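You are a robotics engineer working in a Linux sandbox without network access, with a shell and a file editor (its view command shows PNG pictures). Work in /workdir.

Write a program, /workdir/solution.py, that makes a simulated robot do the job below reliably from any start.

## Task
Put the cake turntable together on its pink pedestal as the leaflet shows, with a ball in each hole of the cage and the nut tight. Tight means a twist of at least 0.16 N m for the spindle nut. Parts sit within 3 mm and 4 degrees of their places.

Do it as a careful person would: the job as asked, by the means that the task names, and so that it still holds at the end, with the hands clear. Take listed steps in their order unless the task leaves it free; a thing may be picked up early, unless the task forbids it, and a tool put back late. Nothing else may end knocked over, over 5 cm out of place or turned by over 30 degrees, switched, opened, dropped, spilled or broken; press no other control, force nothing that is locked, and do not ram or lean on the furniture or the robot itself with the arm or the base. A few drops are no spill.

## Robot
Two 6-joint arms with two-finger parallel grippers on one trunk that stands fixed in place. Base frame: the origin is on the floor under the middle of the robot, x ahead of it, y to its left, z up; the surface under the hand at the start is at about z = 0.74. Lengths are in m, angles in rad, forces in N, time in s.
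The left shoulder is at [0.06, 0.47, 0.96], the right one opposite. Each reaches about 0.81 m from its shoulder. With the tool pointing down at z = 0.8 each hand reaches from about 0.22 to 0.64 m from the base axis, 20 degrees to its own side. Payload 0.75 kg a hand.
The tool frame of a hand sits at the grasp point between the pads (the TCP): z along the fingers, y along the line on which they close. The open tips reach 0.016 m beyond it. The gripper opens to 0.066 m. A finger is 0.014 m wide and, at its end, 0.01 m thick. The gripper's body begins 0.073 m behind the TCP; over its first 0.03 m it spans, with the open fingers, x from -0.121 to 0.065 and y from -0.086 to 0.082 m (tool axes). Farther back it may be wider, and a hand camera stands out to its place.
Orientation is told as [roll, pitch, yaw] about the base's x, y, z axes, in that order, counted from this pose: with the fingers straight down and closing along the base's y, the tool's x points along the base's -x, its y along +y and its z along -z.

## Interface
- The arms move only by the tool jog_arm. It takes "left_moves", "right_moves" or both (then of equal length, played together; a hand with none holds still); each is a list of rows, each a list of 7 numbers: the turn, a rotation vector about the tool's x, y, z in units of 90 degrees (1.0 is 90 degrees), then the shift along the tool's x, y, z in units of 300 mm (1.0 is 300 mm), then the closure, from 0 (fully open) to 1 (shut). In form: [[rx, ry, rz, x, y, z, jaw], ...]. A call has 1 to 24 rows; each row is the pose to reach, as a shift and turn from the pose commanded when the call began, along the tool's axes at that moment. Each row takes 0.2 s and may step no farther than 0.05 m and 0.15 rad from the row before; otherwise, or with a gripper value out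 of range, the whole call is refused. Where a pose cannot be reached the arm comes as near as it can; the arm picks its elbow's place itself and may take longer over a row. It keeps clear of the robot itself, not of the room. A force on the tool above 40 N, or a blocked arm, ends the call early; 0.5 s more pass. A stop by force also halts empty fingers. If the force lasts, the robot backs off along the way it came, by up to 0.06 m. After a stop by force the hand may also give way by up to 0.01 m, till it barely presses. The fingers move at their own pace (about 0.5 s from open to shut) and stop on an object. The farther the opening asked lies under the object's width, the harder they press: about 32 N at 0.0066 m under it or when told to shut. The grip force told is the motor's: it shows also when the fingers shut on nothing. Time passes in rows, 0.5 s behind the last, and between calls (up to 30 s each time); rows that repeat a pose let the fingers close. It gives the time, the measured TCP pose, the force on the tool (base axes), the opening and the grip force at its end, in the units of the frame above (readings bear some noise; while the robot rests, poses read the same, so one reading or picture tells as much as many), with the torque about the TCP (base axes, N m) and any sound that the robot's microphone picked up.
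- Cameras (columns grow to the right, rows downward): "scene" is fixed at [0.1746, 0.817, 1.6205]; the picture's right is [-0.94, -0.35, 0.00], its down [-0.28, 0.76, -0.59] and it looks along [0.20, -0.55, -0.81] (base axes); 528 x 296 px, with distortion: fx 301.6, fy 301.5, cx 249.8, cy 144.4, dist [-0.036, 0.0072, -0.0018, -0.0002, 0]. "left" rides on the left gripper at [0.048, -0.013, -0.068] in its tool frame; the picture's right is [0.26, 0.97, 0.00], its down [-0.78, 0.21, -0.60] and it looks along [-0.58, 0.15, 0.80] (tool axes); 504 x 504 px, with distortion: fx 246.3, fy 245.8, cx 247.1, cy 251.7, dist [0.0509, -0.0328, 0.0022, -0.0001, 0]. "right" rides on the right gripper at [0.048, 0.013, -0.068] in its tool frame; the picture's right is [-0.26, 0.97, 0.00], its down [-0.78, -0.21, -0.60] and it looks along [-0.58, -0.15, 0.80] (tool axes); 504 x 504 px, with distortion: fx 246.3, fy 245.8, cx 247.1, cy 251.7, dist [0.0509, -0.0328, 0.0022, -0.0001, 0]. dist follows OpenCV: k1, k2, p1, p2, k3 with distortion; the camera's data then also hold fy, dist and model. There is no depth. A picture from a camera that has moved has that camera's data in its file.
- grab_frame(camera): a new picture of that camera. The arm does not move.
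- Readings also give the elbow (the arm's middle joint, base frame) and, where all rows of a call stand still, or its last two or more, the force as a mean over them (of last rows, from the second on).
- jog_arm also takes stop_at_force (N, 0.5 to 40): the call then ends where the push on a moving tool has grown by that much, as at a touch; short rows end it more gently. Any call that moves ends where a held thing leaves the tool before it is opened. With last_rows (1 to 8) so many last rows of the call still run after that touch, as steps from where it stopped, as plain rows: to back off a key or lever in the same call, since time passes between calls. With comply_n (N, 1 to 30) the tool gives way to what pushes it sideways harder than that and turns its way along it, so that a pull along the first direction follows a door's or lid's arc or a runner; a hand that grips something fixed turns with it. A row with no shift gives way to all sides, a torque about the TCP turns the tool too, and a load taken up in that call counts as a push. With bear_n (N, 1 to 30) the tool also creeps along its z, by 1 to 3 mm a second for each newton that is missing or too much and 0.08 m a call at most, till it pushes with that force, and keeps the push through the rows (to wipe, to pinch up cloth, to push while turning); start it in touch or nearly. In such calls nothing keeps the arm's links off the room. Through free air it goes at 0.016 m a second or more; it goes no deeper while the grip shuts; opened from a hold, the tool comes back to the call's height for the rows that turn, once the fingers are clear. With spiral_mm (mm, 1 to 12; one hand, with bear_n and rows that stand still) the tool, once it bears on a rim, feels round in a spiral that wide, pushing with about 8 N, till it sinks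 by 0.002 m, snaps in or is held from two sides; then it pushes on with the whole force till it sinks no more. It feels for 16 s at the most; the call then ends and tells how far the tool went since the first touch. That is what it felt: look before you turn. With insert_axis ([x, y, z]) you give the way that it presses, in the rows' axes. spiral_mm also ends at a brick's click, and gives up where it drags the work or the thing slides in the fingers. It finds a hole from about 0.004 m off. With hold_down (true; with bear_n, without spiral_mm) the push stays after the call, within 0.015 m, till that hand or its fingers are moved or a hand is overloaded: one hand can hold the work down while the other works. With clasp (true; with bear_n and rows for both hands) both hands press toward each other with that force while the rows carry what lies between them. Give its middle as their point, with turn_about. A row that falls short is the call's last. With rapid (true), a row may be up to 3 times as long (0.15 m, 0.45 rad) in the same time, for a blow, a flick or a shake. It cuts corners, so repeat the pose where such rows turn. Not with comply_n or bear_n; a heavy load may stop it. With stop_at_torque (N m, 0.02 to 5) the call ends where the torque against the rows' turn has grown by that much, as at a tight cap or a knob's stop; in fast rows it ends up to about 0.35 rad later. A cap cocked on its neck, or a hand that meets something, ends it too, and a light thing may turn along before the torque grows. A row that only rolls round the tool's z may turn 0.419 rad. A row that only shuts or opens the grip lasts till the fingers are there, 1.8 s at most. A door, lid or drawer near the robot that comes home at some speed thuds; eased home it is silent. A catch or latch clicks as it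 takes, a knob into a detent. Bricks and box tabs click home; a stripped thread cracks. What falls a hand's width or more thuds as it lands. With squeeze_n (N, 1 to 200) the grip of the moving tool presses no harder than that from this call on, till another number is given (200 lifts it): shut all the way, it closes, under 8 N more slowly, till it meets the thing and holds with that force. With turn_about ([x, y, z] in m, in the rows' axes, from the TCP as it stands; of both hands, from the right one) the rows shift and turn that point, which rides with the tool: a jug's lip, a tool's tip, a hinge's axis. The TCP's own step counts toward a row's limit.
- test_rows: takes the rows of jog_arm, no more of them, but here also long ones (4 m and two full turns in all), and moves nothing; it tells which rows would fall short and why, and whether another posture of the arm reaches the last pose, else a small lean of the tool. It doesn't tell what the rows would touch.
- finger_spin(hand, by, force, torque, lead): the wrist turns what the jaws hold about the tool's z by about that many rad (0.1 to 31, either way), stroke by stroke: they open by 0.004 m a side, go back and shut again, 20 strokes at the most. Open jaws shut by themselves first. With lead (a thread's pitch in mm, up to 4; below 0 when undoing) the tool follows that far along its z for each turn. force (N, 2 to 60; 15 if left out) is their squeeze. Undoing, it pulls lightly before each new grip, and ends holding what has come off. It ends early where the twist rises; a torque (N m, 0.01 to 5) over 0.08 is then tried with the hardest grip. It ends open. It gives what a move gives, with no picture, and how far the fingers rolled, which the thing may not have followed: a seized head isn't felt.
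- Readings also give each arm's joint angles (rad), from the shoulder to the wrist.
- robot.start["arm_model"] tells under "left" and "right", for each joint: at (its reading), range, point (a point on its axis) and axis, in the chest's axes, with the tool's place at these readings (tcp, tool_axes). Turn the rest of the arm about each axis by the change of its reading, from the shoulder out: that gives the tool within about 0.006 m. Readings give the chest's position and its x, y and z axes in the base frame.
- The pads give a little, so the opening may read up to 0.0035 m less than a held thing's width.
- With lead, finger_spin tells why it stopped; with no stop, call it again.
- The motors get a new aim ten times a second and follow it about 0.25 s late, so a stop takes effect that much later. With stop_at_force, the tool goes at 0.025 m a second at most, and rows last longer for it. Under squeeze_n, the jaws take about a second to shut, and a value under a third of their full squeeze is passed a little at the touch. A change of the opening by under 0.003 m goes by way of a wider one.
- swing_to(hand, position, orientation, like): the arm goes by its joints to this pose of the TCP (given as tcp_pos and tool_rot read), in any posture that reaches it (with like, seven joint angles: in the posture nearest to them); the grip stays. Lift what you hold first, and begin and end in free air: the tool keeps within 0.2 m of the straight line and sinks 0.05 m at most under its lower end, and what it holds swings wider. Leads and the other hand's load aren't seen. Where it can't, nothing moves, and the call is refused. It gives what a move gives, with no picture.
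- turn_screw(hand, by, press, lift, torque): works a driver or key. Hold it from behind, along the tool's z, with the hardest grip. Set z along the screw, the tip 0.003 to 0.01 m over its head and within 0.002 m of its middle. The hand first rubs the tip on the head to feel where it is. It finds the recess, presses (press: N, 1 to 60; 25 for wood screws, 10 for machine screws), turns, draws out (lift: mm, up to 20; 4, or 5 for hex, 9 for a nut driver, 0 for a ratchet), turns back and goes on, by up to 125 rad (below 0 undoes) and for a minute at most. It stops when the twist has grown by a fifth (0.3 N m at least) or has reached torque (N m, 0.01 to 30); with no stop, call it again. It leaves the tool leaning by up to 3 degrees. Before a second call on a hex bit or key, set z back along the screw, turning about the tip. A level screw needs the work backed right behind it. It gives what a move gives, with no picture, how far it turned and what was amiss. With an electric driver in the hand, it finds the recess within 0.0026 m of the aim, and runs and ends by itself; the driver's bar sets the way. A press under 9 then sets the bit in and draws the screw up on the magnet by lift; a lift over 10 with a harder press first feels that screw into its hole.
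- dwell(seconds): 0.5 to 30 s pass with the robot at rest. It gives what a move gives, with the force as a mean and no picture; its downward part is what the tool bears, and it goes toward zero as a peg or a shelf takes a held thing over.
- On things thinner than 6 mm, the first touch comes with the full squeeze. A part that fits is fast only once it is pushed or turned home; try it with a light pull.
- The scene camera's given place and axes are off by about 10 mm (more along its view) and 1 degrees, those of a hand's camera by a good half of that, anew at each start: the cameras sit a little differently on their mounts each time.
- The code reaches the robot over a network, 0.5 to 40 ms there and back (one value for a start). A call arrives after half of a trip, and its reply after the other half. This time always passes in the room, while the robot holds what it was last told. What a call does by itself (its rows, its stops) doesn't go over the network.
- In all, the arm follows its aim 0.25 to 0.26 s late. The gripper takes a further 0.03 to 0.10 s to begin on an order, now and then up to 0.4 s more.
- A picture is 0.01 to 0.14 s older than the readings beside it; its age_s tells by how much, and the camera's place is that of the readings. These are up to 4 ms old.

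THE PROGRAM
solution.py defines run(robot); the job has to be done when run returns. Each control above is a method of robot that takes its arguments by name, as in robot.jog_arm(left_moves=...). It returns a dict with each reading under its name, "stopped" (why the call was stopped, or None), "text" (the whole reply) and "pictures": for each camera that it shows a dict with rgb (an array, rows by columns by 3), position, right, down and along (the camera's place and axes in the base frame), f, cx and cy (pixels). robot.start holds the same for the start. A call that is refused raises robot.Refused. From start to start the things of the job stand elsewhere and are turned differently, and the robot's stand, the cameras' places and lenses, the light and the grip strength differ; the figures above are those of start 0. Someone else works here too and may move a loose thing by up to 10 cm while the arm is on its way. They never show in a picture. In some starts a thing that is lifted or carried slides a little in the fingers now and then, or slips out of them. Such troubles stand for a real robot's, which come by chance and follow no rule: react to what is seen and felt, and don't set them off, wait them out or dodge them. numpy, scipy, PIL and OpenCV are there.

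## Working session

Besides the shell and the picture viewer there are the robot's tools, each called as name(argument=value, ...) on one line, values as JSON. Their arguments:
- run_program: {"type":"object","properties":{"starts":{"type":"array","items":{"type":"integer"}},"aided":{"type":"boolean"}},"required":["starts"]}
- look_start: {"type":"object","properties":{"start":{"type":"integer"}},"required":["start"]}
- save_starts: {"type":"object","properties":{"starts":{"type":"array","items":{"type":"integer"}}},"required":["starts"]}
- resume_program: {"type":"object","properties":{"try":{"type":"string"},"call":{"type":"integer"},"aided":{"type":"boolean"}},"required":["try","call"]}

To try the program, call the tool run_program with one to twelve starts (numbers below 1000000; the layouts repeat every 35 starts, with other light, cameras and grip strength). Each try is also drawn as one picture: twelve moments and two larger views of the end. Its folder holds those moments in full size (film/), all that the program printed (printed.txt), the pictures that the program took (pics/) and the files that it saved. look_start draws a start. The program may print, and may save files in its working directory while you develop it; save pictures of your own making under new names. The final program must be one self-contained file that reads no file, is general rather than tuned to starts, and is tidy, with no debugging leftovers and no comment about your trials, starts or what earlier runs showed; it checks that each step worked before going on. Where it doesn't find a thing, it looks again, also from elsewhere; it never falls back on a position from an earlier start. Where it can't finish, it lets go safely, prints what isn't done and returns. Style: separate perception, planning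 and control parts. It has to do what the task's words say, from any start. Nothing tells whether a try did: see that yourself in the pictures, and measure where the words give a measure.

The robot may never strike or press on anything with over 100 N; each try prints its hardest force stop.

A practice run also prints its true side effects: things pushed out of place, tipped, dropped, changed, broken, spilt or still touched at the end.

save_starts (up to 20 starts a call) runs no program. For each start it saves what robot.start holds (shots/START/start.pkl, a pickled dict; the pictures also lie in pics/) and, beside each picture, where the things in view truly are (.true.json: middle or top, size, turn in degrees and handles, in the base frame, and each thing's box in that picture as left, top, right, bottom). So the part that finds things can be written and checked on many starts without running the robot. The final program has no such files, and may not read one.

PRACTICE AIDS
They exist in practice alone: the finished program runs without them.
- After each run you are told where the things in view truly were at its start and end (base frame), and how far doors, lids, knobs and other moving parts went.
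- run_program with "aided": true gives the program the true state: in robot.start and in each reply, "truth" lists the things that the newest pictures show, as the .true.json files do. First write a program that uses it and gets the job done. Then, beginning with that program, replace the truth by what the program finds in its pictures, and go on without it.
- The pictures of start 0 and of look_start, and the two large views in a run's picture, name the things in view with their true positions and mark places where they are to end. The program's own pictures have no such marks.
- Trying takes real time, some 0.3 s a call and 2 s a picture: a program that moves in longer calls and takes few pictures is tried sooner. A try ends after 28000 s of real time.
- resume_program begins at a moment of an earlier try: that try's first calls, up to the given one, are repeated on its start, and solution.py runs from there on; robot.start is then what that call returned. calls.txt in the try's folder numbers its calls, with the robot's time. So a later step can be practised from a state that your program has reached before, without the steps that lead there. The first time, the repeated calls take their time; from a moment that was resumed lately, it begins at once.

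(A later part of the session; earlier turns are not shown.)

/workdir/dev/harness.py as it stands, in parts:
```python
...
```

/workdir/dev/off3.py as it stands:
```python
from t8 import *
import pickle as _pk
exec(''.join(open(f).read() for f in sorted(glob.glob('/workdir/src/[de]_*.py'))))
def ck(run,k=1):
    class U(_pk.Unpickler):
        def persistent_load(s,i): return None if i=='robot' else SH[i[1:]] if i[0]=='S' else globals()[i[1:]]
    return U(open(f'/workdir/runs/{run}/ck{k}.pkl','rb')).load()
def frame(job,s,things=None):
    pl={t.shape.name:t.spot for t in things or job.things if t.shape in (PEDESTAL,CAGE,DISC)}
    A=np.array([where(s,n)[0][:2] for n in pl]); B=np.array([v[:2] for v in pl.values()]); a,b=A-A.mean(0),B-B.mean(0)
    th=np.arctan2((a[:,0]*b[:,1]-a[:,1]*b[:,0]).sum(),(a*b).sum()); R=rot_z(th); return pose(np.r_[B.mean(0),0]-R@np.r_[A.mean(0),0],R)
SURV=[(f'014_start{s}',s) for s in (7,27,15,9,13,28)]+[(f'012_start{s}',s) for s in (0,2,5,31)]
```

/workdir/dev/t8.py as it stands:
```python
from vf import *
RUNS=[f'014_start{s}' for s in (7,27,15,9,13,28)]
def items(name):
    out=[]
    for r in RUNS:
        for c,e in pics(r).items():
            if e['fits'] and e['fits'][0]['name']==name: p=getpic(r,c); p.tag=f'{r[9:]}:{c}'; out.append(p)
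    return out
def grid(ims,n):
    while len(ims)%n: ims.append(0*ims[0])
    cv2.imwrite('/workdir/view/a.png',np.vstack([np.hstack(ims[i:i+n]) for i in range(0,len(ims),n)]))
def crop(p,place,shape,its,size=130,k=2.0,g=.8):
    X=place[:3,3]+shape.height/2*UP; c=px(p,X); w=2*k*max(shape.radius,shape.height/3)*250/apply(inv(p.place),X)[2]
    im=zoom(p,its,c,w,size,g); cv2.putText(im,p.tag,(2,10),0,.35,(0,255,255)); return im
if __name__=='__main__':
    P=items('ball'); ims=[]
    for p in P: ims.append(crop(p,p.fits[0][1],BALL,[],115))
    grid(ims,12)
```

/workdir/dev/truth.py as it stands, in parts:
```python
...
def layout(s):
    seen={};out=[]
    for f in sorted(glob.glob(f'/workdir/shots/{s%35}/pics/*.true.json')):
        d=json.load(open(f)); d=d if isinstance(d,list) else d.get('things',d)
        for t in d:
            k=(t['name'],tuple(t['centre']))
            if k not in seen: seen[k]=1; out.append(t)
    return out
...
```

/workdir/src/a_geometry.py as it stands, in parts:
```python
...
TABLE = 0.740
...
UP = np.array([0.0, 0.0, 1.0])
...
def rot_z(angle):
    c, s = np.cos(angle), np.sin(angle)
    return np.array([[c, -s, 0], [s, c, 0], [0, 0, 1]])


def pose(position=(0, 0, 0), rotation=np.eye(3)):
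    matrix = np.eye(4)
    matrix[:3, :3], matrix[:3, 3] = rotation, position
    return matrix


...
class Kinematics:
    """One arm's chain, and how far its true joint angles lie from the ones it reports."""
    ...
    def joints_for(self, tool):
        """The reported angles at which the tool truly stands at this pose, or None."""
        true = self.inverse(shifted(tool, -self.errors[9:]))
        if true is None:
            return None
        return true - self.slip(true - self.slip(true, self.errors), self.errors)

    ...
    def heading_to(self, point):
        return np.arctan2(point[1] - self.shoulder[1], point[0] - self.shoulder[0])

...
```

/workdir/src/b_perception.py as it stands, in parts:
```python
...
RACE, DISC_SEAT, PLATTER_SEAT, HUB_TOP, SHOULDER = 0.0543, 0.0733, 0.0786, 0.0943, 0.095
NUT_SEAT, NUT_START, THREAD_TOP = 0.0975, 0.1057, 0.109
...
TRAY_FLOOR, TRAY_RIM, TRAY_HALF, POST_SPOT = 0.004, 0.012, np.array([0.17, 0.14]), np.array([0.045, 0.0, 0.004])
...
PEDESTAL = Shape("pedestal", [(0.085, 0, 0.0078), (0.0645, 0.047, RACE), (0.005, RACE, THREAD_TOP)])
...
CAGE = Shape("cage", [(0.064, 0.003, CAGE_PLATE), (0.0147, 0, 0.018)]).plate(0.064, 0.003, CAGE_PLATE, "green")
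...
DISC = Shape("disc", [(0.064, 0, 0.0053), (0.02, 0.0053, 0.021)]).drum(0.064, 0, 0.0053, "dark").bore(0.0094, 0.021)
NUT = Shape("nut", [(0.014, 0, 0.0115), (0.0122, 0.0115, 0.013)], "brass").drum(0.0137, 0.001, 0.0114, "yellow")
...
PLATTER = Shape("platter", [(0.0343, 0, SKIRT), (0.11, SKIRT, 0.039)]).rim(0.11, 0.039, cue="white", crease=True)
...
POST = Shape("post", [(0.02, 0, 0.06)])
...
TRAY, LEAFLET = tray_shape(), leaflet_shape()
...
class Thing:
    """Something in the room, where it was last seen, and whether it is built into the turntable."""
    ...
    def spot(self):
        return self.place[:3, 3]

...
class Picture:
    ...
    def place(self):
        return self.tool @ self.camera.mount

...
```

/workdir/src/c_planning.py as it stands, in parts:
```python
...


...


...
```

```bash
    def inspect_cage(self, picture, blockers=()):
        """Finds how the cage is turned and which of its pockets hold a ball; False if it does not show."""
        cage, eye = self.built_in(CAGE), picture.place[:3, 3]
        balls = [thing for thing in self.things if thing.shape is BALL and thing.fitted]
        blockers = [self.built_in(BUSH), self.built_in(PEDESTAL), *blockers]
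        fits = [fit(CAGE_HOLES, pose(cage.spot, cage.place[:3, :3] @ rot_z(turn)), [picture],
                    [0.003, 0.003, 0.001, 0.01, 0.01, 0.08], blockers=blockers) for turn in np.arange(-3, 4) * 0.15]
        found = max(fits, key=lambda option: option.count)
        if found.share < 0.45 or found.count < 30:
            return False
        self.move_stack(found.place[:3, 3] - RACE * UP)
        cage.place = pose(cage.spot, rot_z(np.arctan2(found.place[1, 0], found.place[0, 0])))
        for index in range(len(POCKETS)):
            rough = roughness(picture, self.pocket(index))
            core = self.pocket(index) + 0.008 * UP + 0.005 * compass(6)
            if rough is not None and not any(blocker.hides(core, eye).any() for blocker in blockers):
                self.filled[index] = bool(rough > 0.12)
        self.things = self.besides(*balls) + [Thing(BALL, pose(self.pocket(index)), True)
                                              for index in np.flatnonzero(self.filled)]
        return True
'''
s=s.replace('''    share: float
    count: int
    weight: np.ndarray
''','''    count: int
    visible: int
    weight: np.ndarray

    @property
    def share(self):
        return self.count / max(self.visible, 1)
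''')
s=s.replace("return Fit(place, hits.sum() / max(len(hits), 1), int(hits.sum()), weight)","return Fit(place, int(hits.sum()), len(hits), weight)")
s=s.replace("    Returns where the parts stand and how badly each sighting fits.\n","    Returns where the parts stand.\n").replace("return dict(zip(shapes, values[size:].reshape(-1, 3))), bad","return dict(zip(shapes, values[size:].reshape(-1, 3)))")
open(p,'w').write(s)

p='src/c_planning.py'; s=open(p).read()
a=s.index("def floor_at"); b=s.index("def grasp_pose")
s=s[:a]+s[b:]
s=s.replace('''    return crowding + 0.03 * joints[5] ** 2 + 0.1 * joints[3] ** 2 + 2 * max(0, 0.55 - joints[4])
''','''    strain = 2 * max(0, 0.55 - joints[4]) + 2 * max(0, 0.8 - joints[2])
    return crowding + strain + 0.03 * joints[5] ** 2 + 0.1 * joints[3] ** 2
''')
s=s.replace('''LEANS = (0.0, 0.08, 0.16, 0.24, 0.32, 0.4, 0.48, 0.56, 0.64, 0.72)
''','''LEANS = (0.0, 0.08, 0.16, 0.24, 0.32, 0.4, 0.48, 0.56, 0.64, 0.72)
OPEN = 0.066
SIDEWAYS = np.array([[0.0, 0, 1], [1, 0, 0], [0, 1, 0]])  # a level tool that points along x and closes up and down
''')
s=s.replace("best = (np.inf, None, None)","best = (np.inf, None)").replace("best = (cost, tool, lean)","best = (cost, tool)")
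s=s.replace("cost, tool, _ = best_grasp","cost, tool = best_grasp")
s=s.replace('''def best_transfer(chain, thing, spot, things):''','''def best_transfer(chain, thing, spot, things, leans=LEANS):''').replace('''    for lean in LEANS:
        if 2.5 * lean ** 2 + 0.3 * lean > best[0]:
            break
        cost, tool = best''','''    for lean in leans:
        if 2.5 * lean ** 2 + 0.3 * lean > best[0]:
            break
        cost, tool = best''')
s=s.replace('''def within_reach(''','''def headroom(tool, things):
    """How far the gripper's body is from the table and the things."""
    body = apply(tool, BODY)
    return min(clearance(body, things), body[:, 2].min() - TABLE)


def rim_grasp(spot, bearing, dip, depth):
    """The open hand round the platter's rim, the lower finger just under the skirt and in by the depth."""
    rotation = rot_z(bearing) @ rot_y(dip) @ SIDEWAYS
    skirt = spot + rot_z(bearing) @ [RIM[0], 0, SKIRT]
    return pose(skirt - rotation @ [0.003, 0.003 - OPEN / 2, FINGER_TIP - depth], rotation)


def hanging(depth):
    """The pinched platter's pose in the hand: it droops about its skirt till it rests on the lower fingertip."""
    rotation = SIDEWAYS.T @ rot_y(np.arctan2(0.0085, depth))
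    return pose([0.003, 0.001, FINGER_TIP - depth - 0.002] - rotation @ RIM, rotation)


def platter_hold(held, peg, engaged, bearing, things):
    """The tool's pose with the socket this far over a peg's top, as level as the gripper's body allows."""
    for tilt in np.arange(0, 0.45, 0.015):
        rotation = rot_z(bearing) @ rot_y(tilt)
        tool = pose(peg - engaged * (rotation[:, 2] if engaged > 0 else UP), rotation) @ inv(held)
        if headroom(tool, things) > 0.006:
            return tool
    return None


def sideways_cost(chain, tools, things):
    """How poor a run of sideways poses is; infinite if one of them cannot be used."""
    if any(tool is None or not chain.reaches(tool) or headroom(tool, things) < 0.004 for tool in tools):
        return np.inf
    joints = np.array([chain.joints_for(tool) for tool in tools])
    strain = np.maximum(0.5 - np.minimum(joints - chain.LOW, chain.HIGH - joints), 0).max(0).sum()
    raised = [thing for thing in things if thing.shape is not TRAY]
    return strain + max(0, 1 - min(clearance(apply(tool, BODY), raised) for tool in tools) / 0.04) ** 2


def best_platter_placing(chain, held, hub, side, things):
    """The cost and bearing for lowering the platter on the hub, the hand coming from the given side."""
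    options = []
    for bearing in chain.heading_to(hub) + side * np.arange(0.3, 2.0, 0.1):
        tools = [platter_hold(held, hub, engaged, bearing, things) for engaged in (-0.04, HUB_TOP - PLATTER_SEAT)]
        if tools[1] is not None:
            tools.append(shifted(tools[1], rot_z(bearing) @ [-0.06, 0, 0.005]))
            tilt = np.arccos(min(1, (tools[1] @ held)[2, 2]))
            options.append((sideways_cost(chain, tools, things) + 3 * tilt, bearing))
    return min(options, default=(np.inf, 0.0))


def best_rim_grasp(chain, platter, hub, things):
    """The side, bearing, dip and depth of the best pinch on the platter's rim; the deeper, the less it droops."""
    others, options = [thing for thing in things if thing is not platter], []
    floor = floor_at(platter.spot, things)
    for side in (1, -1):
        later, _ = best_platter_placing(chain, hanging(0.025), hub, side, others)
        for turn, dip in itertools.product(np.arange(0.5, 2.0, 0.12), np.arange(0.25, 0.62, 0.04)):
            bearing = chain.heading_to(platter.spot) + side * turn
            depth = min(0.042, (platter.spot[2] + SKIRT - floor - 0.002 - 0.013 * np.cos(dip)) / np.sin(dip))
            tool = rim_grasp(platter.spot, bearing, dip, depth)
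            tools = [tool, tool @ pose([0, 0, -depth - 0.02])]
            if min(clearance(apply(tool, finger_points(OPEN)), others) for tool in tools) > 0.002:
                tools += [platter_hold(hanging(depth), platter.spot, rise, bearing, others) for rise in (0, -0.08)]
                outlying = max(0, apply(tool, -0.2 * UP)[1] - platter.spot[1] - 0.15)
                cost = later + sideways_cost(chain, tools, others) + dip - 30 * depth + 3 * outlying
                options.append((cost, side, bearing, dip, depth))
    cost, *grasp = min(options, default=(np.inf,))
    if not np.isfinite(cost):
        raise Trouble("there is no room to take the platter by its rim")
    return grasp


def within_reach(''')
open(p,'w').write(s)

p='src/d_control.py'; s=open(p).read()
s=s.replace("    OPEN = 0.066\n","").replace("self.OPEN","OPEN")
s=s.replace('''        """Runs through joint angles and returns why the robot stopped on the way, or None."""''','''        """Runs through joint angles."""''')
s=s.replace('''            self.read(self.robot.jog_arm(**{self.hand + "_moves": rows}, **options))
            if self.reply["stopped"]:
                self.goal = self.aim = self.joints
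                return self.reply["stopped"]
        return None
''','''            if self.jog(rows, **options):
                raise Trouble(f"the {self.hand} arm was stopped: {self.reply['stopped']}")

    def jog(self, rows, **options):
        """Sends the rows; True if the robot stopped on the way."""
        self.read(self.robot.jog_arm(**{self.hand + "_moves": rows}, **options))
        if self.reply["stopped"]:
            self.goal = self.aim = self.joints
            self.anchored = False
        return bool(self.reply["stopped"])
''')
s=s.replace("        self.jaw, self.trim, self.side = 0.0, np.zeros(6), np.zeros(6)\n","        self.jaw, self.trim, self.side, self.anchored = 0.0, np.zeros(6), np.zeros(6), False\n")
s=s.replace("        self.goal, self.aim = self.joints, self.chain.inverse(aim)\n","        self.goal, self.aim, self.anchored = self.joints, self.chain.inverse(aim), True\n")
s=s.replace("        return self.follow(path[1:], **options)","        self.follow(path[1:])").replace("def move(self, *tools, pace=0.03, **options):","def move(self, *tools, pace=0.03):")
s=s.replace("        return self.follow([self.goal] * 4, **options)","        self.follow([self.goal] * 4, **options)")
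a=s.index("    def roll("); b=s.index("    def look(")
s=s[:a]+'''    def roll(self, angle, pace=0.4, **options):
        """Turns the last joint alone to an angle; True if it was stopped on the way."""
        turn = angle - self.goal[5]
        shares = np.linspace(0, 1, int(abs(turn) / pace) + 2)[1:]
        self.goal, self.aim = (joints + turn * np.eye(6)[5] for joints in (self.goal, self.aim))
        return self.jog([[0, 0, float(self.chain.sign * turn * share / (np.pi / 2)), 0, 0, 0, self.jaw]
                         for share in shares], **options)

    @property
    def wind_up(self):
        """The twist with which the last joint strains toward smaller angles, its own friction included."""
        return self.ROLL_STIFFNESS * (self.joints[5] - self.aim[5])

'''+s[b:]
s=s.replace('''how far each joint trails by friction
''','''how far each joint trails by friction
    ROLL_STIFFNESS = 7.5  # N m per rad
''')
s+='''

@dataclass
class Load:
    """A part in a hand, and its pose in the tool's frame."""
    arm: Arm
    thing: Thing
    held: np.ndarray

    def blocker(self):
        return Thing(self.thing.shape, self.arm.tool @ self.held)


class Hands:
    """Moves both hands about the room, looks with them, and takes and leaves parts."""

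    STANDS = {"left": [(0.38, 0.6, 0.2, -0.1), (0.55, 0.52, 0, 0), (0.38, 0.35, -0.2, -0.15),
                       (0.53, 0.25, -0.3, 0.1), (0.38, 0.1, -0.5, -0.1)],
              "right": [(0.38, -0.28, 0, -0.15), (0.55, -0.28, 0, 0), (0.5, -0.1, 0.5, 0.2), (0.36, -0.06, 0.4, -0.1)]}

    def __init__(self, robot, room):
        self.left, self.right = self.arms = [Arm(robot, hand) for hand in ("left", "right")]
        self.room, self.load, self.last_seen = room, None, {}

    # ---- moving about

    def go(self, arm, tool):
        points, pace = [BODY, finger_points(arm.width)], 0.03
        if self.load and self.load.arm is arm:
            points.append(apply(self.load.held, surface_points(self.load.thing.shape)))
            pace = 0.02 if self.load.thing.shape is PLATTER else pace
        arm.trim = np.zeros(6)
        arm.move(*route(arm.chain, arm.tool, tool, np.vstack(points), self.room.things), pace=pace)

    def park(self, arm):
        rest = pose([0.32, -arm.chain.sign * 0.5, 0.97], attitude(0))
        if norm(arm.tool[:3, 3] - rest[:3, 3]) > 0.03:
            self.go(arm, rest)

    def travel(self, arm, tool):
        """Takes the hand and its load through free air to a pose, the other hand out of the way."""
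        other = self.right if arm is self.left else self.left
        if other.chain.sign * (tool[1, 3] - other.tool[1, 3]) < 0.36:
            self.park(other)
        self.go(arm, tool)

    def rise(self, arm, height):
        arm.trim = np.zeros(6)
        arm.move(within_reach(arm.chain, shifted(arm.chain.true_pose(arm.goal), height * UP)), pace=0.012)

    # ---- looking

    def view(self, arm, tool):
        self.travel(arm, tool)
        return arm.look()

    def sweep(self, arm):
        """Pictures of the arm's half of the table, from well above everything on it."""
        return [self.view(arm, pose([x, y, 0.98], attitude(heading, lean))) for x, y, heading, lean in self.STANDS[arm.hand]]

    def nearest_arm(self, spot):
        return min(self.arms, key=lambda arm: norm(arm.chain.shoulder - spot))

    def look_round(self, spot, turns=(-1.2, 0, 1.2), arm=None):
        """Pictures of a spot from above and from several sides."""
        arm = arm or self.nearest_arm(spot)
        tools = [viewpoint(arm.chain, np.r_[spot[:2], 0.78], turn, 0.15 * abs(turn)) for turn in turns]
        return [self.view(arm, tool) for tool in tools if tool is not None and tool[2, 3] > 0.91 and tool[0, 3] < 0.58]

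    def locate(self, shape):
        """A loose part of this kind. If none is known, it is sought where one was last seen, then everywhere."""
        room, spot = self.room, self.last_seen.pop(shape, None)
        if spot is not None:
            room.find(shape, self.look_round(spot), (spot, 0.16))
        if not room.loose(shape):
            room.find(shape, self.sweep(self.left) + self.sweep(self.right))
        if not room.loose(shape):
            raise Trouble(f"no {shape.name} can be found")
        return min(room.loose(shape), key=lambda thing: norm(thing.spot - room.on_axis(0)))

    def miss(self, thing):
        """Forgets a part that is not where it should be, so that it will be sought."""
        self.room.things = self.room.besides(thing)
        self.room.false_spots.append(thing.spot)
        self.last_seen[thing.shape] = thing.spot
        raise Trouble(f"the {thing.shape.name} is not where it was")

    def check_stack(self, picture):
        if not self.room.refit_stack(picture, [self.load.blocker()] if self.load else []):
            self.last_seen[PEDESTAL] = self.room.on_axis(0)
            raise Trouble("the pedestal is not where it was")

    def check_load(self):
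        """Looks how the part sits in the fingers now, and returns the picture."""
        picture = self.load.arm.look()
        held = fit_held(self.load.thing.shape, self.load.held, picture)
        self.load.held = self.load.held if held is None else held
        return picture

    # ---- taking and leaving parts

    def take(self, arm, thing, tool):
        grip, rotation = GRIPS[thing.shape], tool[:3, :3]
        arm.jaw = 1 - grip.opening / OPEN
        clear = thing.shape.height - grip.height + 0.015
        self.travel(arm, shifted(tool, (clear + 0.03) * UP))
        for heights, tolerance in (([clear], 0.01), ([clear / 3, 0], 0.0022)):
            if not self.room.refit(thing, arm.look()):
                self.miss(thing)
            tool = grasp_pose(thing.shape, thing.spot, rotation)
            if not arm.settle(tool, heights, tolerance):
                raise Trouble(f"the fingers met something beside the {thing.shape.name}")
        held = inv(arm.tool) @ thing.place
        arm.set_opening(0)
        if abs(arm.width + 0.0015 - grip.width) > 0.004:
            arm.set_opening(grip.opening)
            raise Trouble(f"the fingers did not close on the {thing.shape.name}")
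        self.room.things.remove(thing)
        self.load = Load(arm, thing, shifted(held, [0, -held[1, 3], 0]))
        arm.move(shifted(tool, 0.04 * UP), pace=0.012)

    def let_go(self, place, opening, fitted):
        arm, thing = self.load.arm, self.load.thing
        self.load, thing.place, thing.fitted = None, place, fitted
        self.room.things.append(thing)
        arm.set_opening(opening)

    def leave(self, spot, fitted):
        """Lets the load go where it stands, and draws the hand up."""
        arm = self.load.arm
        self.let_go(pose(spot), GRIPS[self.load.thing.shape].opening, fitted)
        self.rise(arm, 0.045)

    def fetch(self, shape, spot, arms=None, leans=LEANS):
        """Gets a part into the hand that can best bring it to the spot, by way of a relay if need be."""
        for _ in range(3):
            if self.load:
                return self.load.arm
            thing = self.locate(shape)
            cost, tool, arm = min(((*best_transfer(arm.chain, thing, spot, self.room.things, leans), arm)
                                   for arm in arms or self.arms), key=lambda plan: plan[0])
            relay = self.plan_relay(thing, spot, leans) if cost > 0.6 else None
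            if relay and relay[0] < cost:
                self.take(relay[1], thing, relay[2])
                self.set_down(relay[3])
            elif np.isfinite(cost):
                self.take(arm, thing, tool)
        if not self.load:
            raise Trouble(f"no hand can bring the {shape.name}")
        return self.load.arm

    def plan_relay(self, thing, spot, leans):
        """The cost, the arm, its grasp and the spot for first setting a part down within easier reach."""
        giver, taker, options = self.nearest_arm(thing.spot), self.nearest_arm(spot), []
        for middle in relay_spots(thing, giver.chain, taker.chain, self.room.things):
            first, tool = best_transfer(giver.chain, thing, middle, self.room.things)
            second, _ = best_transfer(taker.chain, Thing(thing.shape, pose(middle)), spot, self.room.besides(thing), leans)
            options.append((0.5 + 0.3 * first + second, giver, tool, middle))
        return min(options, key=lambda option: option[0], default=None)

    def placing(self, spot, rotation=None):
        """The tool's pose that stands the load on the spot, turned as little as may be from a given one."""
        chain, shape, held = self.load.arm.chain, self.load.thing.shape, self.load.held
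        if rotation is None:
            cost, tool = (best_grasp(chain, BALL, spot, self.room.things) if shape is BALL else
                          best_placing(chain, held, spot, GRIPS[shape].opening, self.room.things))
            if not np.isfinite(cost):
                raise Trouble(f"the {self.load.arm.hand} hand cannot stand the {shape.name} there")
            rotation = tool[:3, :3]
        if shape in (BALL, NUT):
            middle = shape.height / 2 * UP
            return pose(spot + middle - rotation @ apply(held, middle), rotation)
        turned = rotation @ held[:3, :3]
        return pose(spot, rot_z(np.arctan2(turned[1, 0], turned[0, 0]))) @ inv(held)

    def set_down(self, spot):
        arm, tool = self.load.arm, self.placing(spot)
        self.travel(arm, shifted(tool, 0.035 * UP))
        self.check_load()
        tool = self.placing(spot, tool[:3, :3])
        arm.lower(tool, [0.012, 0.004])
        arm.lower(tool, [-0.001], free=False)
        self.leave(spot, False)

    def drop_in(self, index):
        """Lets the held ball go in the mouth of a pocket; the fingertips stay above the cage."""
        arm, room = self.load.arm, self.room
        tool = self.placing(room.pocket(index) + 0.0062 * UP)
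        picture = self.view_with_load(shifted(tool, 0.04 * UP))
        if not room.inspect_cage(picture, [self.load.blocker()]):
            self.check_stack(picture)
        if room.filled[index]:
            raise Trouble("the pocket holds a ball already")
        tool = self.placing(room.pocket(index) + 0.0062 * UP, tool[:3, :3])
        if not arm.settle(tool, [0.015, 0.005, 0], 0.0025):
            raise Trouble("the hand met something over the cage")
        self.leave(room.pocket(index), True)
        room.filled[index] = True

    def view_with_load(self, tool):
        self.travel(self.load.arm, tool)
        return self.check_load()

    def thread_on(self, rest, entry, rotation=None):
        """Lowers the load over the spindle to its seat; entry is the height at which the fit gets close."""
        arm, room, name = self.load.arm, self.room, self.load.thing.shape.name
        tool = self.placing(room.on_axis(rest), rotation)
        self.check_stack(self.view_with_load(shifted(tool, (THREAD_TOP - rest + 0.03) * UP)))
        tool = self.placing(room.on_axis(rest), tool[:3, :3])
        arm.lower(tool, [THREAD_TOP - rest + 0.012])
        for nudge in (0 * UP, 0 * UP, *0.001 * compass(4), *0.002 * compass(4, 0.8)):
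            self.check_stack(self.check_load())
            tool = self.placing(room.on_axis(rest) + nudge, tool[:3, :3])
            depths = [*np.arange(entry - rest - 0.005, 0.002, -0.006), -0.0015]
            if (arm.settle(tool, [THREAD_TOP - rest + 0.005, entry - rest + 0.002], np.array([0.001, 0.001, 0.003]))
                    and arm.lower(tool, depths, free=False) and arm.above(tool) < min(0.004, 0.6 * (entry - rest))):
                return
            arm.move(shifted(tool, (THREAD_TOP - rest + 0.014) * UP), pace=0.008)
        raise Trouble(f"the {name} does not go on the spindle")

    # ---- the nut

    def screw_down(self, nut):
        """Turns the nut stroke by stroke, with a grip so light that it would slip before the thread suffers."""
        arm, height = self.left, nut.spot[2]
        rotation = nut_attitude(arm.chain, nut.spot, STROKE)
        arm.jaw = 1 - 0.038 / OPEN
        self.travel(arm, shifted(grasp_pose(NUT, nut.spot, rotation), 0.025 * UP))
        picture = arm.look()
        self.check_stack(picture)
        self.room.refit(nut, picture, 0.002)
        tool = grasp_pose(NUT, nut.spot, rotation)
        arm.settle(tool, [0.012, 0.004, 0], 0.0015)
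        for stroke in range(12):
            arm.set_opening(0, squeeze_n=20)
            if abs(arm.width + 0.0015 - GRIPS[NUT].width) > 0.004:
                break
            before = arm.joints[5]
            stopped = arm.roll(-STROKE, stop_at_torque=0.14)
            tool = shifted(tool, -PITCH * (before - arm.joints[5]) / (2 * np.pi) * UP)
            arm.follow([np.r_[arm.chain.joints_for(tool)[:5], arm.goal[5]]] * 3)
            tight = (stopped or arm.wind_up > 0.2) and self.twist_home(arm)
            arm.set_opening(0.038, squeeze_n=200)
            if tight:
                self.rise(arm, 0.035)
                return
            arm.roll(STROKE)
        arm.set_opening(0.038, squeeze_n=200)
        raise Trouble("the nut does not get tight")

    @staticmethod
    def twist_home(arm):
        """Winds the wrist up in small steps with the full grip; True if the nut stands the twist."""
        arm.set_opening(0, squeeze_n=200)
        for _ in range(20):
            if arm.wind_up > TIGHT:
                arm.roll(arm.joints[5])
                return True
            arm.roll(arm.goal[5] - 0.01)
        return False

    # ---- the platter

    def take_platter(self):
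        """Pinches the rim from the side and lifts the platter off whatever it stands on."""
        arm, room = self.left, self.room
        platter = self.locate(PLATTER)
        if not room.refit(platter, self.view(arm, viewpoint(arm.chain, platter.spot + 0.039 * UP)), 0.004):
            self.miss(platter)
        side, bearing, dip, depth = best_rim_grasp(arm.chain, platter, room.on_axis(HUB_TOP), room.things)
        back = pose([0, 0, -depth - 0.02])
        tool = rim_grasp(platter.spot, bearing, dip, depth)
        arm.jaw = 0.0
        self.travel(arm, shifted(tool @ back, 0.03 * UP))
        arm.lower(tool @ back, [0.01, 0])
        found = fit(PLATTER_SIDE, platter.place, [arm.look()], [0.003, 0.003, 0.003, 0.02, 0.02, 1e-4], (12, 8, 5, 3, 2, 2))
        if found.share < 0.35:
            self.miss(platter)
        spot = apply(found.place, rot_z(bearing) @ RIM) - rot_z(bearing) @ RIM
        tool = rim_grasp(spot, bearing, dip, depth)
        arm.move(tool @ pose([0, 0, -depth - 0.004]), pace=0.006)
        arm.learn()
        arm.move(tool, pace=0.006)
        arm.set_opening(0)
        if arm.width < 0.008:
            arm.set_opening(OPEN)
            arm.move(tool @ back, pace=0.008)
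            raise Trouble("the fingers did not close on the platter")
        room.things.remove(platter)
        self.load = Load(arm, platter, hanging(depth))
        peg = SOCKET_DEPTH if spot[2] > TABLE + 0.015 else 0.0
        for rise in (0, 0.012, 0.024, 0.045, self.carrying_height(spot)):
            arm.move(platter_hold(self.load.held, spot + peg * UP, peg - rise, bearing, room.things), pace=0.006)
            if rise > 0.02:
                self.check_load()

    def carrying_height(self, spot):
        return max(0.06, self.room.on_axis(THREAD_TOP + 0.025)[2] - spot[2])

    def lay_platter(self):
        """Lowers the platter's socket over the disc's hub, lets go and draws the hand out sideways."""
        arm, room, depth = self.left, self.room, HUB_TOP - PLATTER_SEAT
        side = -np.sign(arm.joints[3])
        cost, bearing = best_platter_placing(arm.chain, self.load.held, room.on_axis(HUB_TOP), side, room.things)
        if not np.isfinite(cost):
            raise Trouble("there is no room to lay the platter on")

        def hold(engaged):
            return platter_hold(self.load.held, room.on_axis(HUB_TOP), engaged, bearing, room.things)

        self.check_stack(self.view_with_load(hold(-0.04)))
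        arm.lower(hold(-0.024), [0.006, 0])
        self.check_stack(self.check_load())
        if not arm.settle(hold(-0.004), [0.012, 0.004, 0], np.array([0.0015, 0.0015, 0.004])):
            raise Trouble("the platter met something over the hub")
        self.check_load()
        for engaged in (0.004, 0.01, depth):
            arm.move(hold(engaged), pace=0.003)
        self.check_load()
        pinch = apply(self.load.held, RIM)
        level = rot_z(bearing) @ rot_y(-0.1) @ SIDEWAYS
        tool = pose(room.on_axis(PLATTER_SEAT) + rot_z(bearing) @ RIM - level @ pinch, level)
        arm.move(tool, pace=0.004)
        self.check_load()
        self.let_go(pose(room.on_axis(PLATTER_SEAT)), 0.038, True)
        arm.move(shifted(tool, rot_z(bearing) @ [-0.065, 0, 0]), pace=0.008)
        self.rise(arm, 0.06)

    # ---- after a trouble

    def recover(self):
        """Gets both hands into free air, and notes a part that has left the fingers."""
        load = self.load
        if load and load.arm.width < 0.006:
            self.last_seen[load.thing.shape], self.load = load.blocker().spot, None
        for arm in self.arms:
            if arm.tool[2, 3] < 0.9:
                self.rise(arm, 0.04)
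            if not arm.anchored:
                arm.anchor()
        if PEDESTAL in self.last_seen:
            self.room.find_stack(self.look_round(self.last_seen.pop(PEDESTAL), arm=self.load and self.load.arm))
'''
open(p,'w').write(s)

p='src/c_planning.py'; s=open(p).read()
s=s.replace('''OPEN = 0.066
''','''OPEN = 0.066
STROKE, TIGHT = 2.7, 0.33  # the wrist's roll to either side, and the twist that it must come to on the nut
''')
s=s.replace('''def headroom(''','''def nut_attitude(chain, spot, roll):
    """A tool that points straight down over the spot, its last joint near the given angle."""
    return attitude(chain.heading_to(spot), 0, chain.sign * roll)


def headroom(''')
open(p,'w').write(s)

open('src/e_job.py','w').write('''

# ======================================================================================================
# The job
# ======================================================================================================

class Job:
    """The leaflet's steps. Each one checks its result, and can be begun again after a trouble."""

    ATTEMPTS = 6
    CLOSE_LOOKS = {"left": ((PEDESTAL, (-1.2, 0, 1.3)), (CAGE, (0,)), (PLATTER, (0.8,))),
                   "right": ((CAGE, (1.2, 0, -1.3)), (DISC, (0.5,)), (PEDESTAL, (0,)))}

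    def __init__(self, robot):
        self.robot, self.room = robot, Room()
        self.hands = Hands(robot, self.room)

    def steps(self):
        return [("finding the parts", self.survey), ("the bush", self.fit_bush), ("the cage", self.fit_cage),
                *[(f"ball {number}", self.add_ball) for number in range(1, len(POCKETS) + 1)],
                ("a ball in each hole", self.complete_cage), ("the disc", self.fit_disc),
                ("starting the nut", self.start_nut), ("tightening the nut", self.tighten_nut),
                ("the platter", self.fit_platter)]

    def persist(self, step):
        """Tries a step till it has worked; False if it never does."""
        for attempt in range(self.ATTEMPTS):
            try:
                if attempt:
                    self.hands.recover()
                step()
                return True
            except (Trouble, self.robot.Refused) as trouble:
                print(f"Trouble: {trouble}.")
        return False

    def survey(self):
        """Looks the table over, and calibrates both arms on the large parts that they see."""
        hands, room, pictures = self.hands, self.room, []
        for arm in hands.arms:
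            arm.anchor()
        for arm in hands.arms:
            swept = hands.sweep(arm)
            arm.camera.balance([picture.raw for picture in swept])
            calibrate_mount(arm.camera, swept)
            room.note_landmarks(swept)
            pictures += swept
            for shape, turns in self.CLOSE_LOOKS[arm.hand]:
                spot = room.sighted(shape)
                close = [] if spot is None else hands.look_round(spot, turns, arm)
                room.note_landmarks(close)
                pictures += close
        if room.sighted(PEDESTAL) is None:
            raise Trouble("the pedestal cannot be found")
        room.furnish([arm.camera for arm in hands.arms], pictures)

    def confirm(self, shape, height, picture, tolerance=0.003):
        """Checks in the picture that a part sits on its seat; if not, it counts as loose again."""
        room, thing = self.room, self.room.built_in(shape)
        if not room.refit(thing, picture, 0.005):
            self.hands.miss(thing)
        if norm(thing.spot - room.on_axis(height)) > tolerance or thing.place[2, 2] < np.cos(0.07):
            thing.fitted = False
            raise Trouble(f"the {shape.name} is not on its seat")
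        thing.place = pose(room.on_axis(height))

    def fit_part(self, shape, rest, entry):
        if not self.room.built_in(shape):
            arm = self.hands.fetch(shape, self.room.on_axis(rest))
            self.hands.thread_on(rest, entry)
            self.hands.leave(self.room.on_axis(rest), True)
            picture = arm.look()
            self.hands.check_stack(picture)
            self.confirm(shape, rest, picture)

    def fit_bush(self):
        self.fit_part(BUSH, RACE, THREAD_TOP)

    def fit_cage(self):
        self.fit_part(CAGE, RACE, SHOULDER)

    def fit_disc(self):
        self.fit_part(DISC, DISC_SEAT, SHOULDER)

    def count_balls(self):
        arm = self.hands.nearest_arm(self.room.on_axis(0))
        picture = self.hands.view(arm, viewpoint(arm.chain, self.room.on_axis(RACE), distance=0.15))
        if not self.room.inspect_cage(picture):
            self.hands.check_stack(picture)
            raise Trouble("the cage's holes do not show")
        return sum(self.room.filled)

    def add_ball(self):
        hands, room = self.hands, self.room
        if not any(room.filled) and not hands.load:
            self.count_balls()
        if not all(room.filled):
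            index = room.filled.index(False)
            arm = hands.fetch(BALL, room.pocket(index) + 0.0062 * UP)
            hands.drop_in(index)
            before = sum(room.filled)
            room.inspect_cage(arm.look())
            if sum(room.filled) < before:
                hands.last_seen[BALL] = room.pocket(index)
                raise Trouble("the ball did not stay in its hole")

    def complete_cage(self):
        while self.hands.load or self.count_balls() < len(POCKETS):
            self.add_ball()

    def start_nut(self):
        hands, room, arm = self.hands, self.room, self.hands.left
        if not room.built_in(NUT):
            hands.fetch(NUT, room.on_axis(NUT_START), [arm], [0.0])
            hands.thread_on(NUT_START, THREAD_TOP, nut_attitude(arm.chain, room.on_axis(0), STROKE))
            arm.roll(-STROKE, stop_at_torque=0.14)
            hands.leave(room.on_axis(NUT_START - PITCH), True)
            picture = arm.look()
            hands.check_stack(picture)
            self.confirm(NUT, NUT_START - PITCH, picture)

    def tighten_nut(self):
        nut = self.room.built_in(NUT)
        self.hands.screw_down(nut)
        nut.place = pose(self.room.on_axis(NUT_SEAT))
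        picture = self.hands.left.look()
        self.hands.check_stack(picture)
        if not self.room.refit(nut, picture, 0.003) or norm(nut.spot - self.room.on_axis(NUT_SEAT)) > 0.003:
            raise Trouble("the nut is not down on the bush")

    def fit_platter(self):
        hands, room, arm = self.hands, self.room, self.hands.left
        if not room.built_in(PLATTER):
            if not hands.load:
                hands.take_platter()
            hands.lay_platter()
        self.confirm(PLATTER, PLATTER_SEAT, hands.view(arm, viewpoint(arm.chain, room.on_axis(PLATTER_SEAT + 0.039))))

    def withdraw(self):
        for arm in self.hands.arms:
            self.hands.park(arm)


def run(robot):
    job = Job(robot)
    steps = job.steps()
    while steps and job.persist(steps[0][1]):
        steps.pop(0)
    job.persist(job.withdraw)
    print("Not done: " + ", ".join(name for name, _ in steps) + "." if steps else "The turntable is together.")
''')
E
python3 - <<'E'
s=open('/workdir/dev/harness.py').read()
s=s.replace("""    for p in job.pictures: p.layers={}
    for a in job.arms:""","""    job.room.sightings=[]
    for a in job.hands.arms:""")
s=s.replace("if isinstance(o,type) and","if isinstance(o,type) and")
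s=s.replace("float(f.share),f.count)","float(f.share),f.count) if shape.name not in('holes',\"platter's side\") or len(k)+len(a)==1 and doubt[0]==.003 else 0")
s=s.replace("""_R[0].note('fit',name=shape.name,""","""_R[0].note('fit',name=shape.name,count=f.count,shape=(shape.bodies,shape.edges,shape.walls) if shape.name=='turntable' else None,""")
a=s.index("def run(robot):")
s=s[:a]+'''_held0=fit_held
def fit_held(shape,held,picture):
    h=_held0(shape,held,picture); _say('  held',shape.name,*((h[:3,3],h[:3,2],'at',(picture.tool@h)[:3,3],(picture.tool@h)[:2,2]) if h is not None else ['NONE'])); return h
_rough0=roughness
def roughness(p,s):
    r=_rough0(p,s); print(' r %s'%(r if r is None else round(r,2)),end='',file=_LOG); return r
_roll0=Arm.roll
def _roll(s,*a,**k):
    r=_roll0(s,*a,**k); _say('  roll %.3f -> %.3f wind %.2f'%(a[0],s.joints[5],s.wind_up),s.reply[s.hand+'_ft_torque'][2],s.tool[:3,3],s.reply['stopped'] or ''); return r
Arm.roll=_roll
_print=print
def print(*a,**k):
    if 'file' not in k and a and str(a[0]).startswith('Trouble'): _say('!!',*a); a=('[%d]'%(_R[0].base+sum(c[0]!='note' for c in _R[0].calls)-1),a[0][9:70]); k={'end':' '}
    _print(*a,**k)
def run(robot):
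    robot=_R[0]=Recorder(robot); robot.base=0; robot.on=False; first=0
    try:
        if RESUME:
            job=_load(f'/workdir/runs/{RESUME[0]}/ck{RESUME[1]}.pkl',robot); first=RESUME[1]; robot.base=job.ncall
        else: job=Job(robot)
        for k,(name,step) in list(enumerate(job.steps()))[first:LAST]:
            job.ncall=robot.base+sum(c[0]!='note' for c in robot.calls)-1; robot.on=k>0
            _dump(job,f'ck{k}.pkl'); _say('STEP',k,name); t0=_tm.process_time(); ok=job.persist(step); _say('cpu',_tm.process_time()-t0)
            if k==0:
                for t in job.room.things: _say(t.shape.name,t.spot)
            if not ok: print('FAILED',k,name); break
        else:
            job.ncall=robot.base+sum(c[0]!='note' for c in robot.calls)-1; _dump(job,f'ck{k+1}.pkl'); _say('STEP',k+1); print('ok',k)
        if LAST>20: job.persist(job.withdraw)
    except Exception: print(_tb.format_exc()[-600:])
    robot.save()
'''
open('/workdir/dev/harness.py','w').write(s)
E
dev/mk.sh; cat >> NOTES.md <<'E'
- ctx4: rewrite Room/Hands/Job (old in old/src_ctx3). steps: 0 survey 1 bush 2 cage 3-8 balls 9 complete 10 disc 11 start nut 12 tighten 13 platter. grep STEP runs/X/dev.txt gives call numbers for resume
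E
```

```text
12:47:08
```

```bash
cd /workdir/dev; export OMP_NUM_THREADS=1 OPENBLAS_NUM_THREADS=1; cat > t22.py <<'E'
from off3 import *
def world(s):
    T=[]; L=layout(s); g=lambda n:[t for t in L if t['name']==n]
    ped=np.r_[g('turntable pedestal')[0]['centre'][:2],TABLE]
    T+=[Thing(PEDESTAL,pose(ped),True),Thing(CAGE,pose(ped+RACE*UP),True),Thing(DISC,pose(ped+DISC_SEAT*UP),True),Thing(NUT,pose(ped+NUT_SEAT*UP),True)]
    if not g('turntable platter'): return None
    pl=np.array(g('turntable platter')[0]['centre'])-.0195*UP; P=Thing(PLATTER,pose(pl)); T.append(P)
    for t in g('bearing tray')+g('platter tray'): T.append(Thing(TRAY,pose(np.r_[t['centre'][:2],TABLE],rot_z(np.radians(t['yaw']+90)))))
    if g('platter tray'): T.append(Thing(POST,T[-1].place@pose(POST_SPOT)))
    elif pl[2]>.76: T.append(Thing(TRAY,pose(np.r_[pl[:2]-POST_SPOT[:2],TABLE]))); T.append(Thing(POST,T[-1].place@pose(POST_SPOT)))
    for t in g('turntable leaflet'): T.append(Thing(LEAFLET,pose(np.r_[t['centre'][:2],TABLE],rot_z(np.radians(t['yaw']+90)))@pose([-.0965,0,0])))
    return T,P,ped,bool(g('platter tray'))
ch=Kinematics([.06,.47,.96],-1)
if __name__=='__main__':
  for s in range(35):
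    w=world(s)
    if not w: print(s,'-'); continue
    T,P,ped,tr=w; t0=time.time()
    try:
        side,b,dip,depth=best_rim_grasp(ch,P,ped+HUB_TOP*UP,T); O=[t for t in T if t is not P]
        c,b2=best_platter_placing(ch,hanging(depth),ped+HUB_TOP*UP,side,O); tl=lambda t:np.arccos(min(1,(t@hanging(depth))[2,2]))
        peg=.034*(P.spot[2]>.76)
        print(s,int(tr),P.spot.round(2),side,'turn %.1f dip %.2f depth %.0f'%(b-ch.heading_to(P.spot),dip,depth*1e3),ch.joints_for(rim_grasp(P.spot,b,dip,depth)).round(1),'tilt0 %.2f'%tl(platter_hold(hanging(depth),P.spot+peg*UP,peg,b,O)),'| %.1f turn %.1f'%(c,b2-ch.heading_to(ped)),ch.joints_for(h:=platter_hold(hanging(depth),ped+HUB_TOP*UP,.0157,b2,O)).round(1),'%.2f'%tl(h),'%.1fs'%(time.time()-t0))
    except Trouble as e: print(s,e)
E
python3 t22.py
```

```text
0 0 [0.5  0.56 0.77] -1 turn -0.6 dip 0.25 depth 42 [-0.8  0.7  2.3  1.9  1.3  1.7] tilt0 0.27 | 0.4 turn -0.8 [-0.3  0.8  2.4  1.4  1.7  1.6] 0.04 4.2s
1 0 [0.49 0.56 0.77] -1 turn -0.6 dip 0.25 depth 42 [-0.8  0.6  2.4  1.9  1.3  1.7] tilt0 0.27 | 0.4 turn -0.9 [-0.3  0.8  2.2  1.5  1.8  1.7] 0.01 3.8s
2 there is no room to take the platter by its rim
3 1 [0.54 0.63 0.77] -1 turn -0.5 dip 0.25 depth 42 [-0.8  0.7  2.3  2.1  1.2  1.8] tilt0 0.27 | 0.3 turn -0.7 [-0.2  0.9  2.1  1.9  1.7  1.7] 0.00 5.2s
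4 1 [0.5  0.57 0.77] -1 turn -0.6 dip 0.25 depth 42 [-0.8  0.7  2.3  1.9  1.3  1.7] tilt0 0.27 | 0.4 turn -0.8 [-0.4  0.8  2.4  1.4  1.7  1.5] 0.01 4.8s
5 1 [0.5  0.46 0.77] 1 turn 0.6 dip 0.25 depth 42 [ 0.6  0.7  2.3 -1.9  1.3  1.4] tilt0 0.33 | 0.3 turn 0.6 [ 1.   0.9  2.  -2.1  1.6  1.3] 0.00 5.5s
6 0 [0.54 0.43 0.77] 1 turn 0.5 dip 0.25 depth 42 [ 0.6  0.7  2.3 -2.1  1.2  1.4] tilt0 0.27 | 0.3 turn 0.6 [ 1.2  0.9  2.1 -2.1  1.7  1.4] 0.00 5.9s
7 there is no room to take the platter by its rim
8 0 [0.46 0.46 0.77] -1 turn -0.6 dip 0.25 depth 42 [-0.7  0.6  2.5  1.8  1.3  1.6] tilt0 0.33 | 0.4 turn -0.7 [0.1 0.8 2.3 1.8 1.7 1.6] 0.04 6.6s
9 0 [0.53 0.57 0.77] -1 turn -0.6 dip 0.25 depth 42 [-0.7  0.7  2.2  1.9  1.2  1.8] tilt0 0.27 | 0.4 turn -0.5 [-0.1  0.8  2.4  2.1  1.8  1.5] 0.00 6.7s
10 1 [0.5  0.47 0.77] 1 turn 0.6 dip 0.25 depth 42 [ 0.6  0.7  2.3 -1.9  1.3  1.4] tilt0 0.33 | 0.3 turn 0.6 [ 1.3  0.9  2.1 -2.1  1.7  1.4] 0.00 5.8s
11 0 [0.49 0.6  0.77] -1 turn -0.6 dip 0.25 depth 42 [-0.9  0.7  2.3  1.9  1.3  1.7] tilt0 0.27 | 0.4 turn -0.9 [-0.2  0.9  2.   1.6  1.8  1.8] 0.00 7.2s
12 0 [0.53 0.51 0.77] 1 turn 0.5 dip 0.25 depth 42 [ 0.4  0.6  2.3 -2.1  1.2  1.4] tilt0 0.33 | 0.3 turn 0.6 [ 1.3  0.9  2.1 -2.   1.7  1.4] 0.00 4.2s
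13 0 [0.55 0.55 0.77] 1 turn 0.6 dip 0.25 depth 42 [ 0.4  0.7  2.2 -1.9  1.2  1.3] tilt0 0.34 | 0.3 turn 0.6 [ 1.   0.9  2.  -2.1  1.6  1.3] 0.00 8.3s
14 0 [0.49 0.58 0.77] -1 turn -0.6 dip 0.25 depth 42 [-0.9  0.6  2.3  1.9  1.3  1.7] tilt0 0.27 | 0.4 turn -0.7 [-0.3  0.8  2.4  1.6  1.7  1.5] 0.04 6.0s
15 there is no room to take the platter by its rim
16 there is no room to take the platter by its rim
17 1 [0.5  0.36 0.77] 1 turn 0.5 dip 0.25 depth 42 [ 0.8  0.6  2.4 -2.1  1.3  1.5] tilt0 0.27 | 0.3 turn 0.6 [ 1.4  0.9  2.1 -2.   1.7  1.4] 0.00 5.5s
18 there is no room to take the platter by its rim
19 0 [0.49 0.59 0.77] 1 turn 0.5 dip 0.25 depth 42 [ 0.3  0.6  2.4 -2.1  1.3  1.5] tilt0 0.34 | 0.3 turn 0.6 [ 1.1  0.8  2.2 -2.   1.7  1.5] 0.00 6.7s
20 1 [0.56 0.46 0.77] 1 turn 0.6 dip 0.25 depth 42 [ 0.5  0.7  2.2 -1.9  1.2  1.3] tilt0 0.33 | 0.3 turn 0.5 [ 1.   0.9  1.9 -2.3  1.6  1.3] 0.00 4.5s
21 there is no room to take the platter by its rim
22 there is no room to take the platter by its rim
23 there is no room to take the platter by its rim
24 there is no room to take the platter by its rim
25 0 [0.5  0.52 0.77] 1 turn 0.5 dip 0.33 depth 42 [ 0.4  0.6  2.4 -2.1  1.2  1.5] tilt0 0.33 | 0.3 turn 0.6 [ 1.1  0.9  2.1 -2.   1.7  1.4] 0.00 4.0s
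26 there is no room to take the platter by its rim
27 there is no room to take the platter by its rim
28 0 [0.49 0.37 0.77] 1 turn 0.6 dip 0.25 depth 42 [ 0.8  0.7  2.3 -1.9  1.3  1.4] tilt0 0.27 | 0.3 turn 0.6 [ 1.5  0.8  2.2 -2.   1.7  1.5] 0.00 4.0s
29 0 [0.49 0.46 0.77] 1 turn 0.6 dip 0.25 depth 42 [ 0.7  0.6  2.4 -1.8  1.3  1.4] tilt0 0.33 | 0.3 turn 0.6 [ 1.3  0.8  2.2 -2.   1.7  1.5] 0.00 5.1s
30 0 [0.5  0.46 0.77] -1 turn -0.6 dip 0.25 depth 42 [-0.6  0.6  2.3  1.9  1.3  1.7] tilt0 0.33 | 0.3 turn -0.6 [0.2 0.8 2.2 2.  1.7 1.6] 0.00 3.6s
31 0 [0.5  0.56 0.77] -1 turn -0.6 dip 0.25 depth 42 [-0.8  0.7  2.3  1.9  1.3  1.7] tilt0 0.27 | 0.4 turn -0.7 [-0.3  0.8  2.3  1.8  1.7  1.6] 0.04 4.8s
32 there is no room to take the platter by its rim
33 0 [0.49 0.49 0.77] 1 turn 0.7 dip 0.25 depth 42 [ 0.6  0.7  2.3 -1.7  1.3  1.3] tilt0 0.34 | 0.3 turn 0.6 [ 1.2  0.9  2.  -2.1  1.7  1.4] 0.00 3.2s
34 there is no room to take the platter by its rim
```

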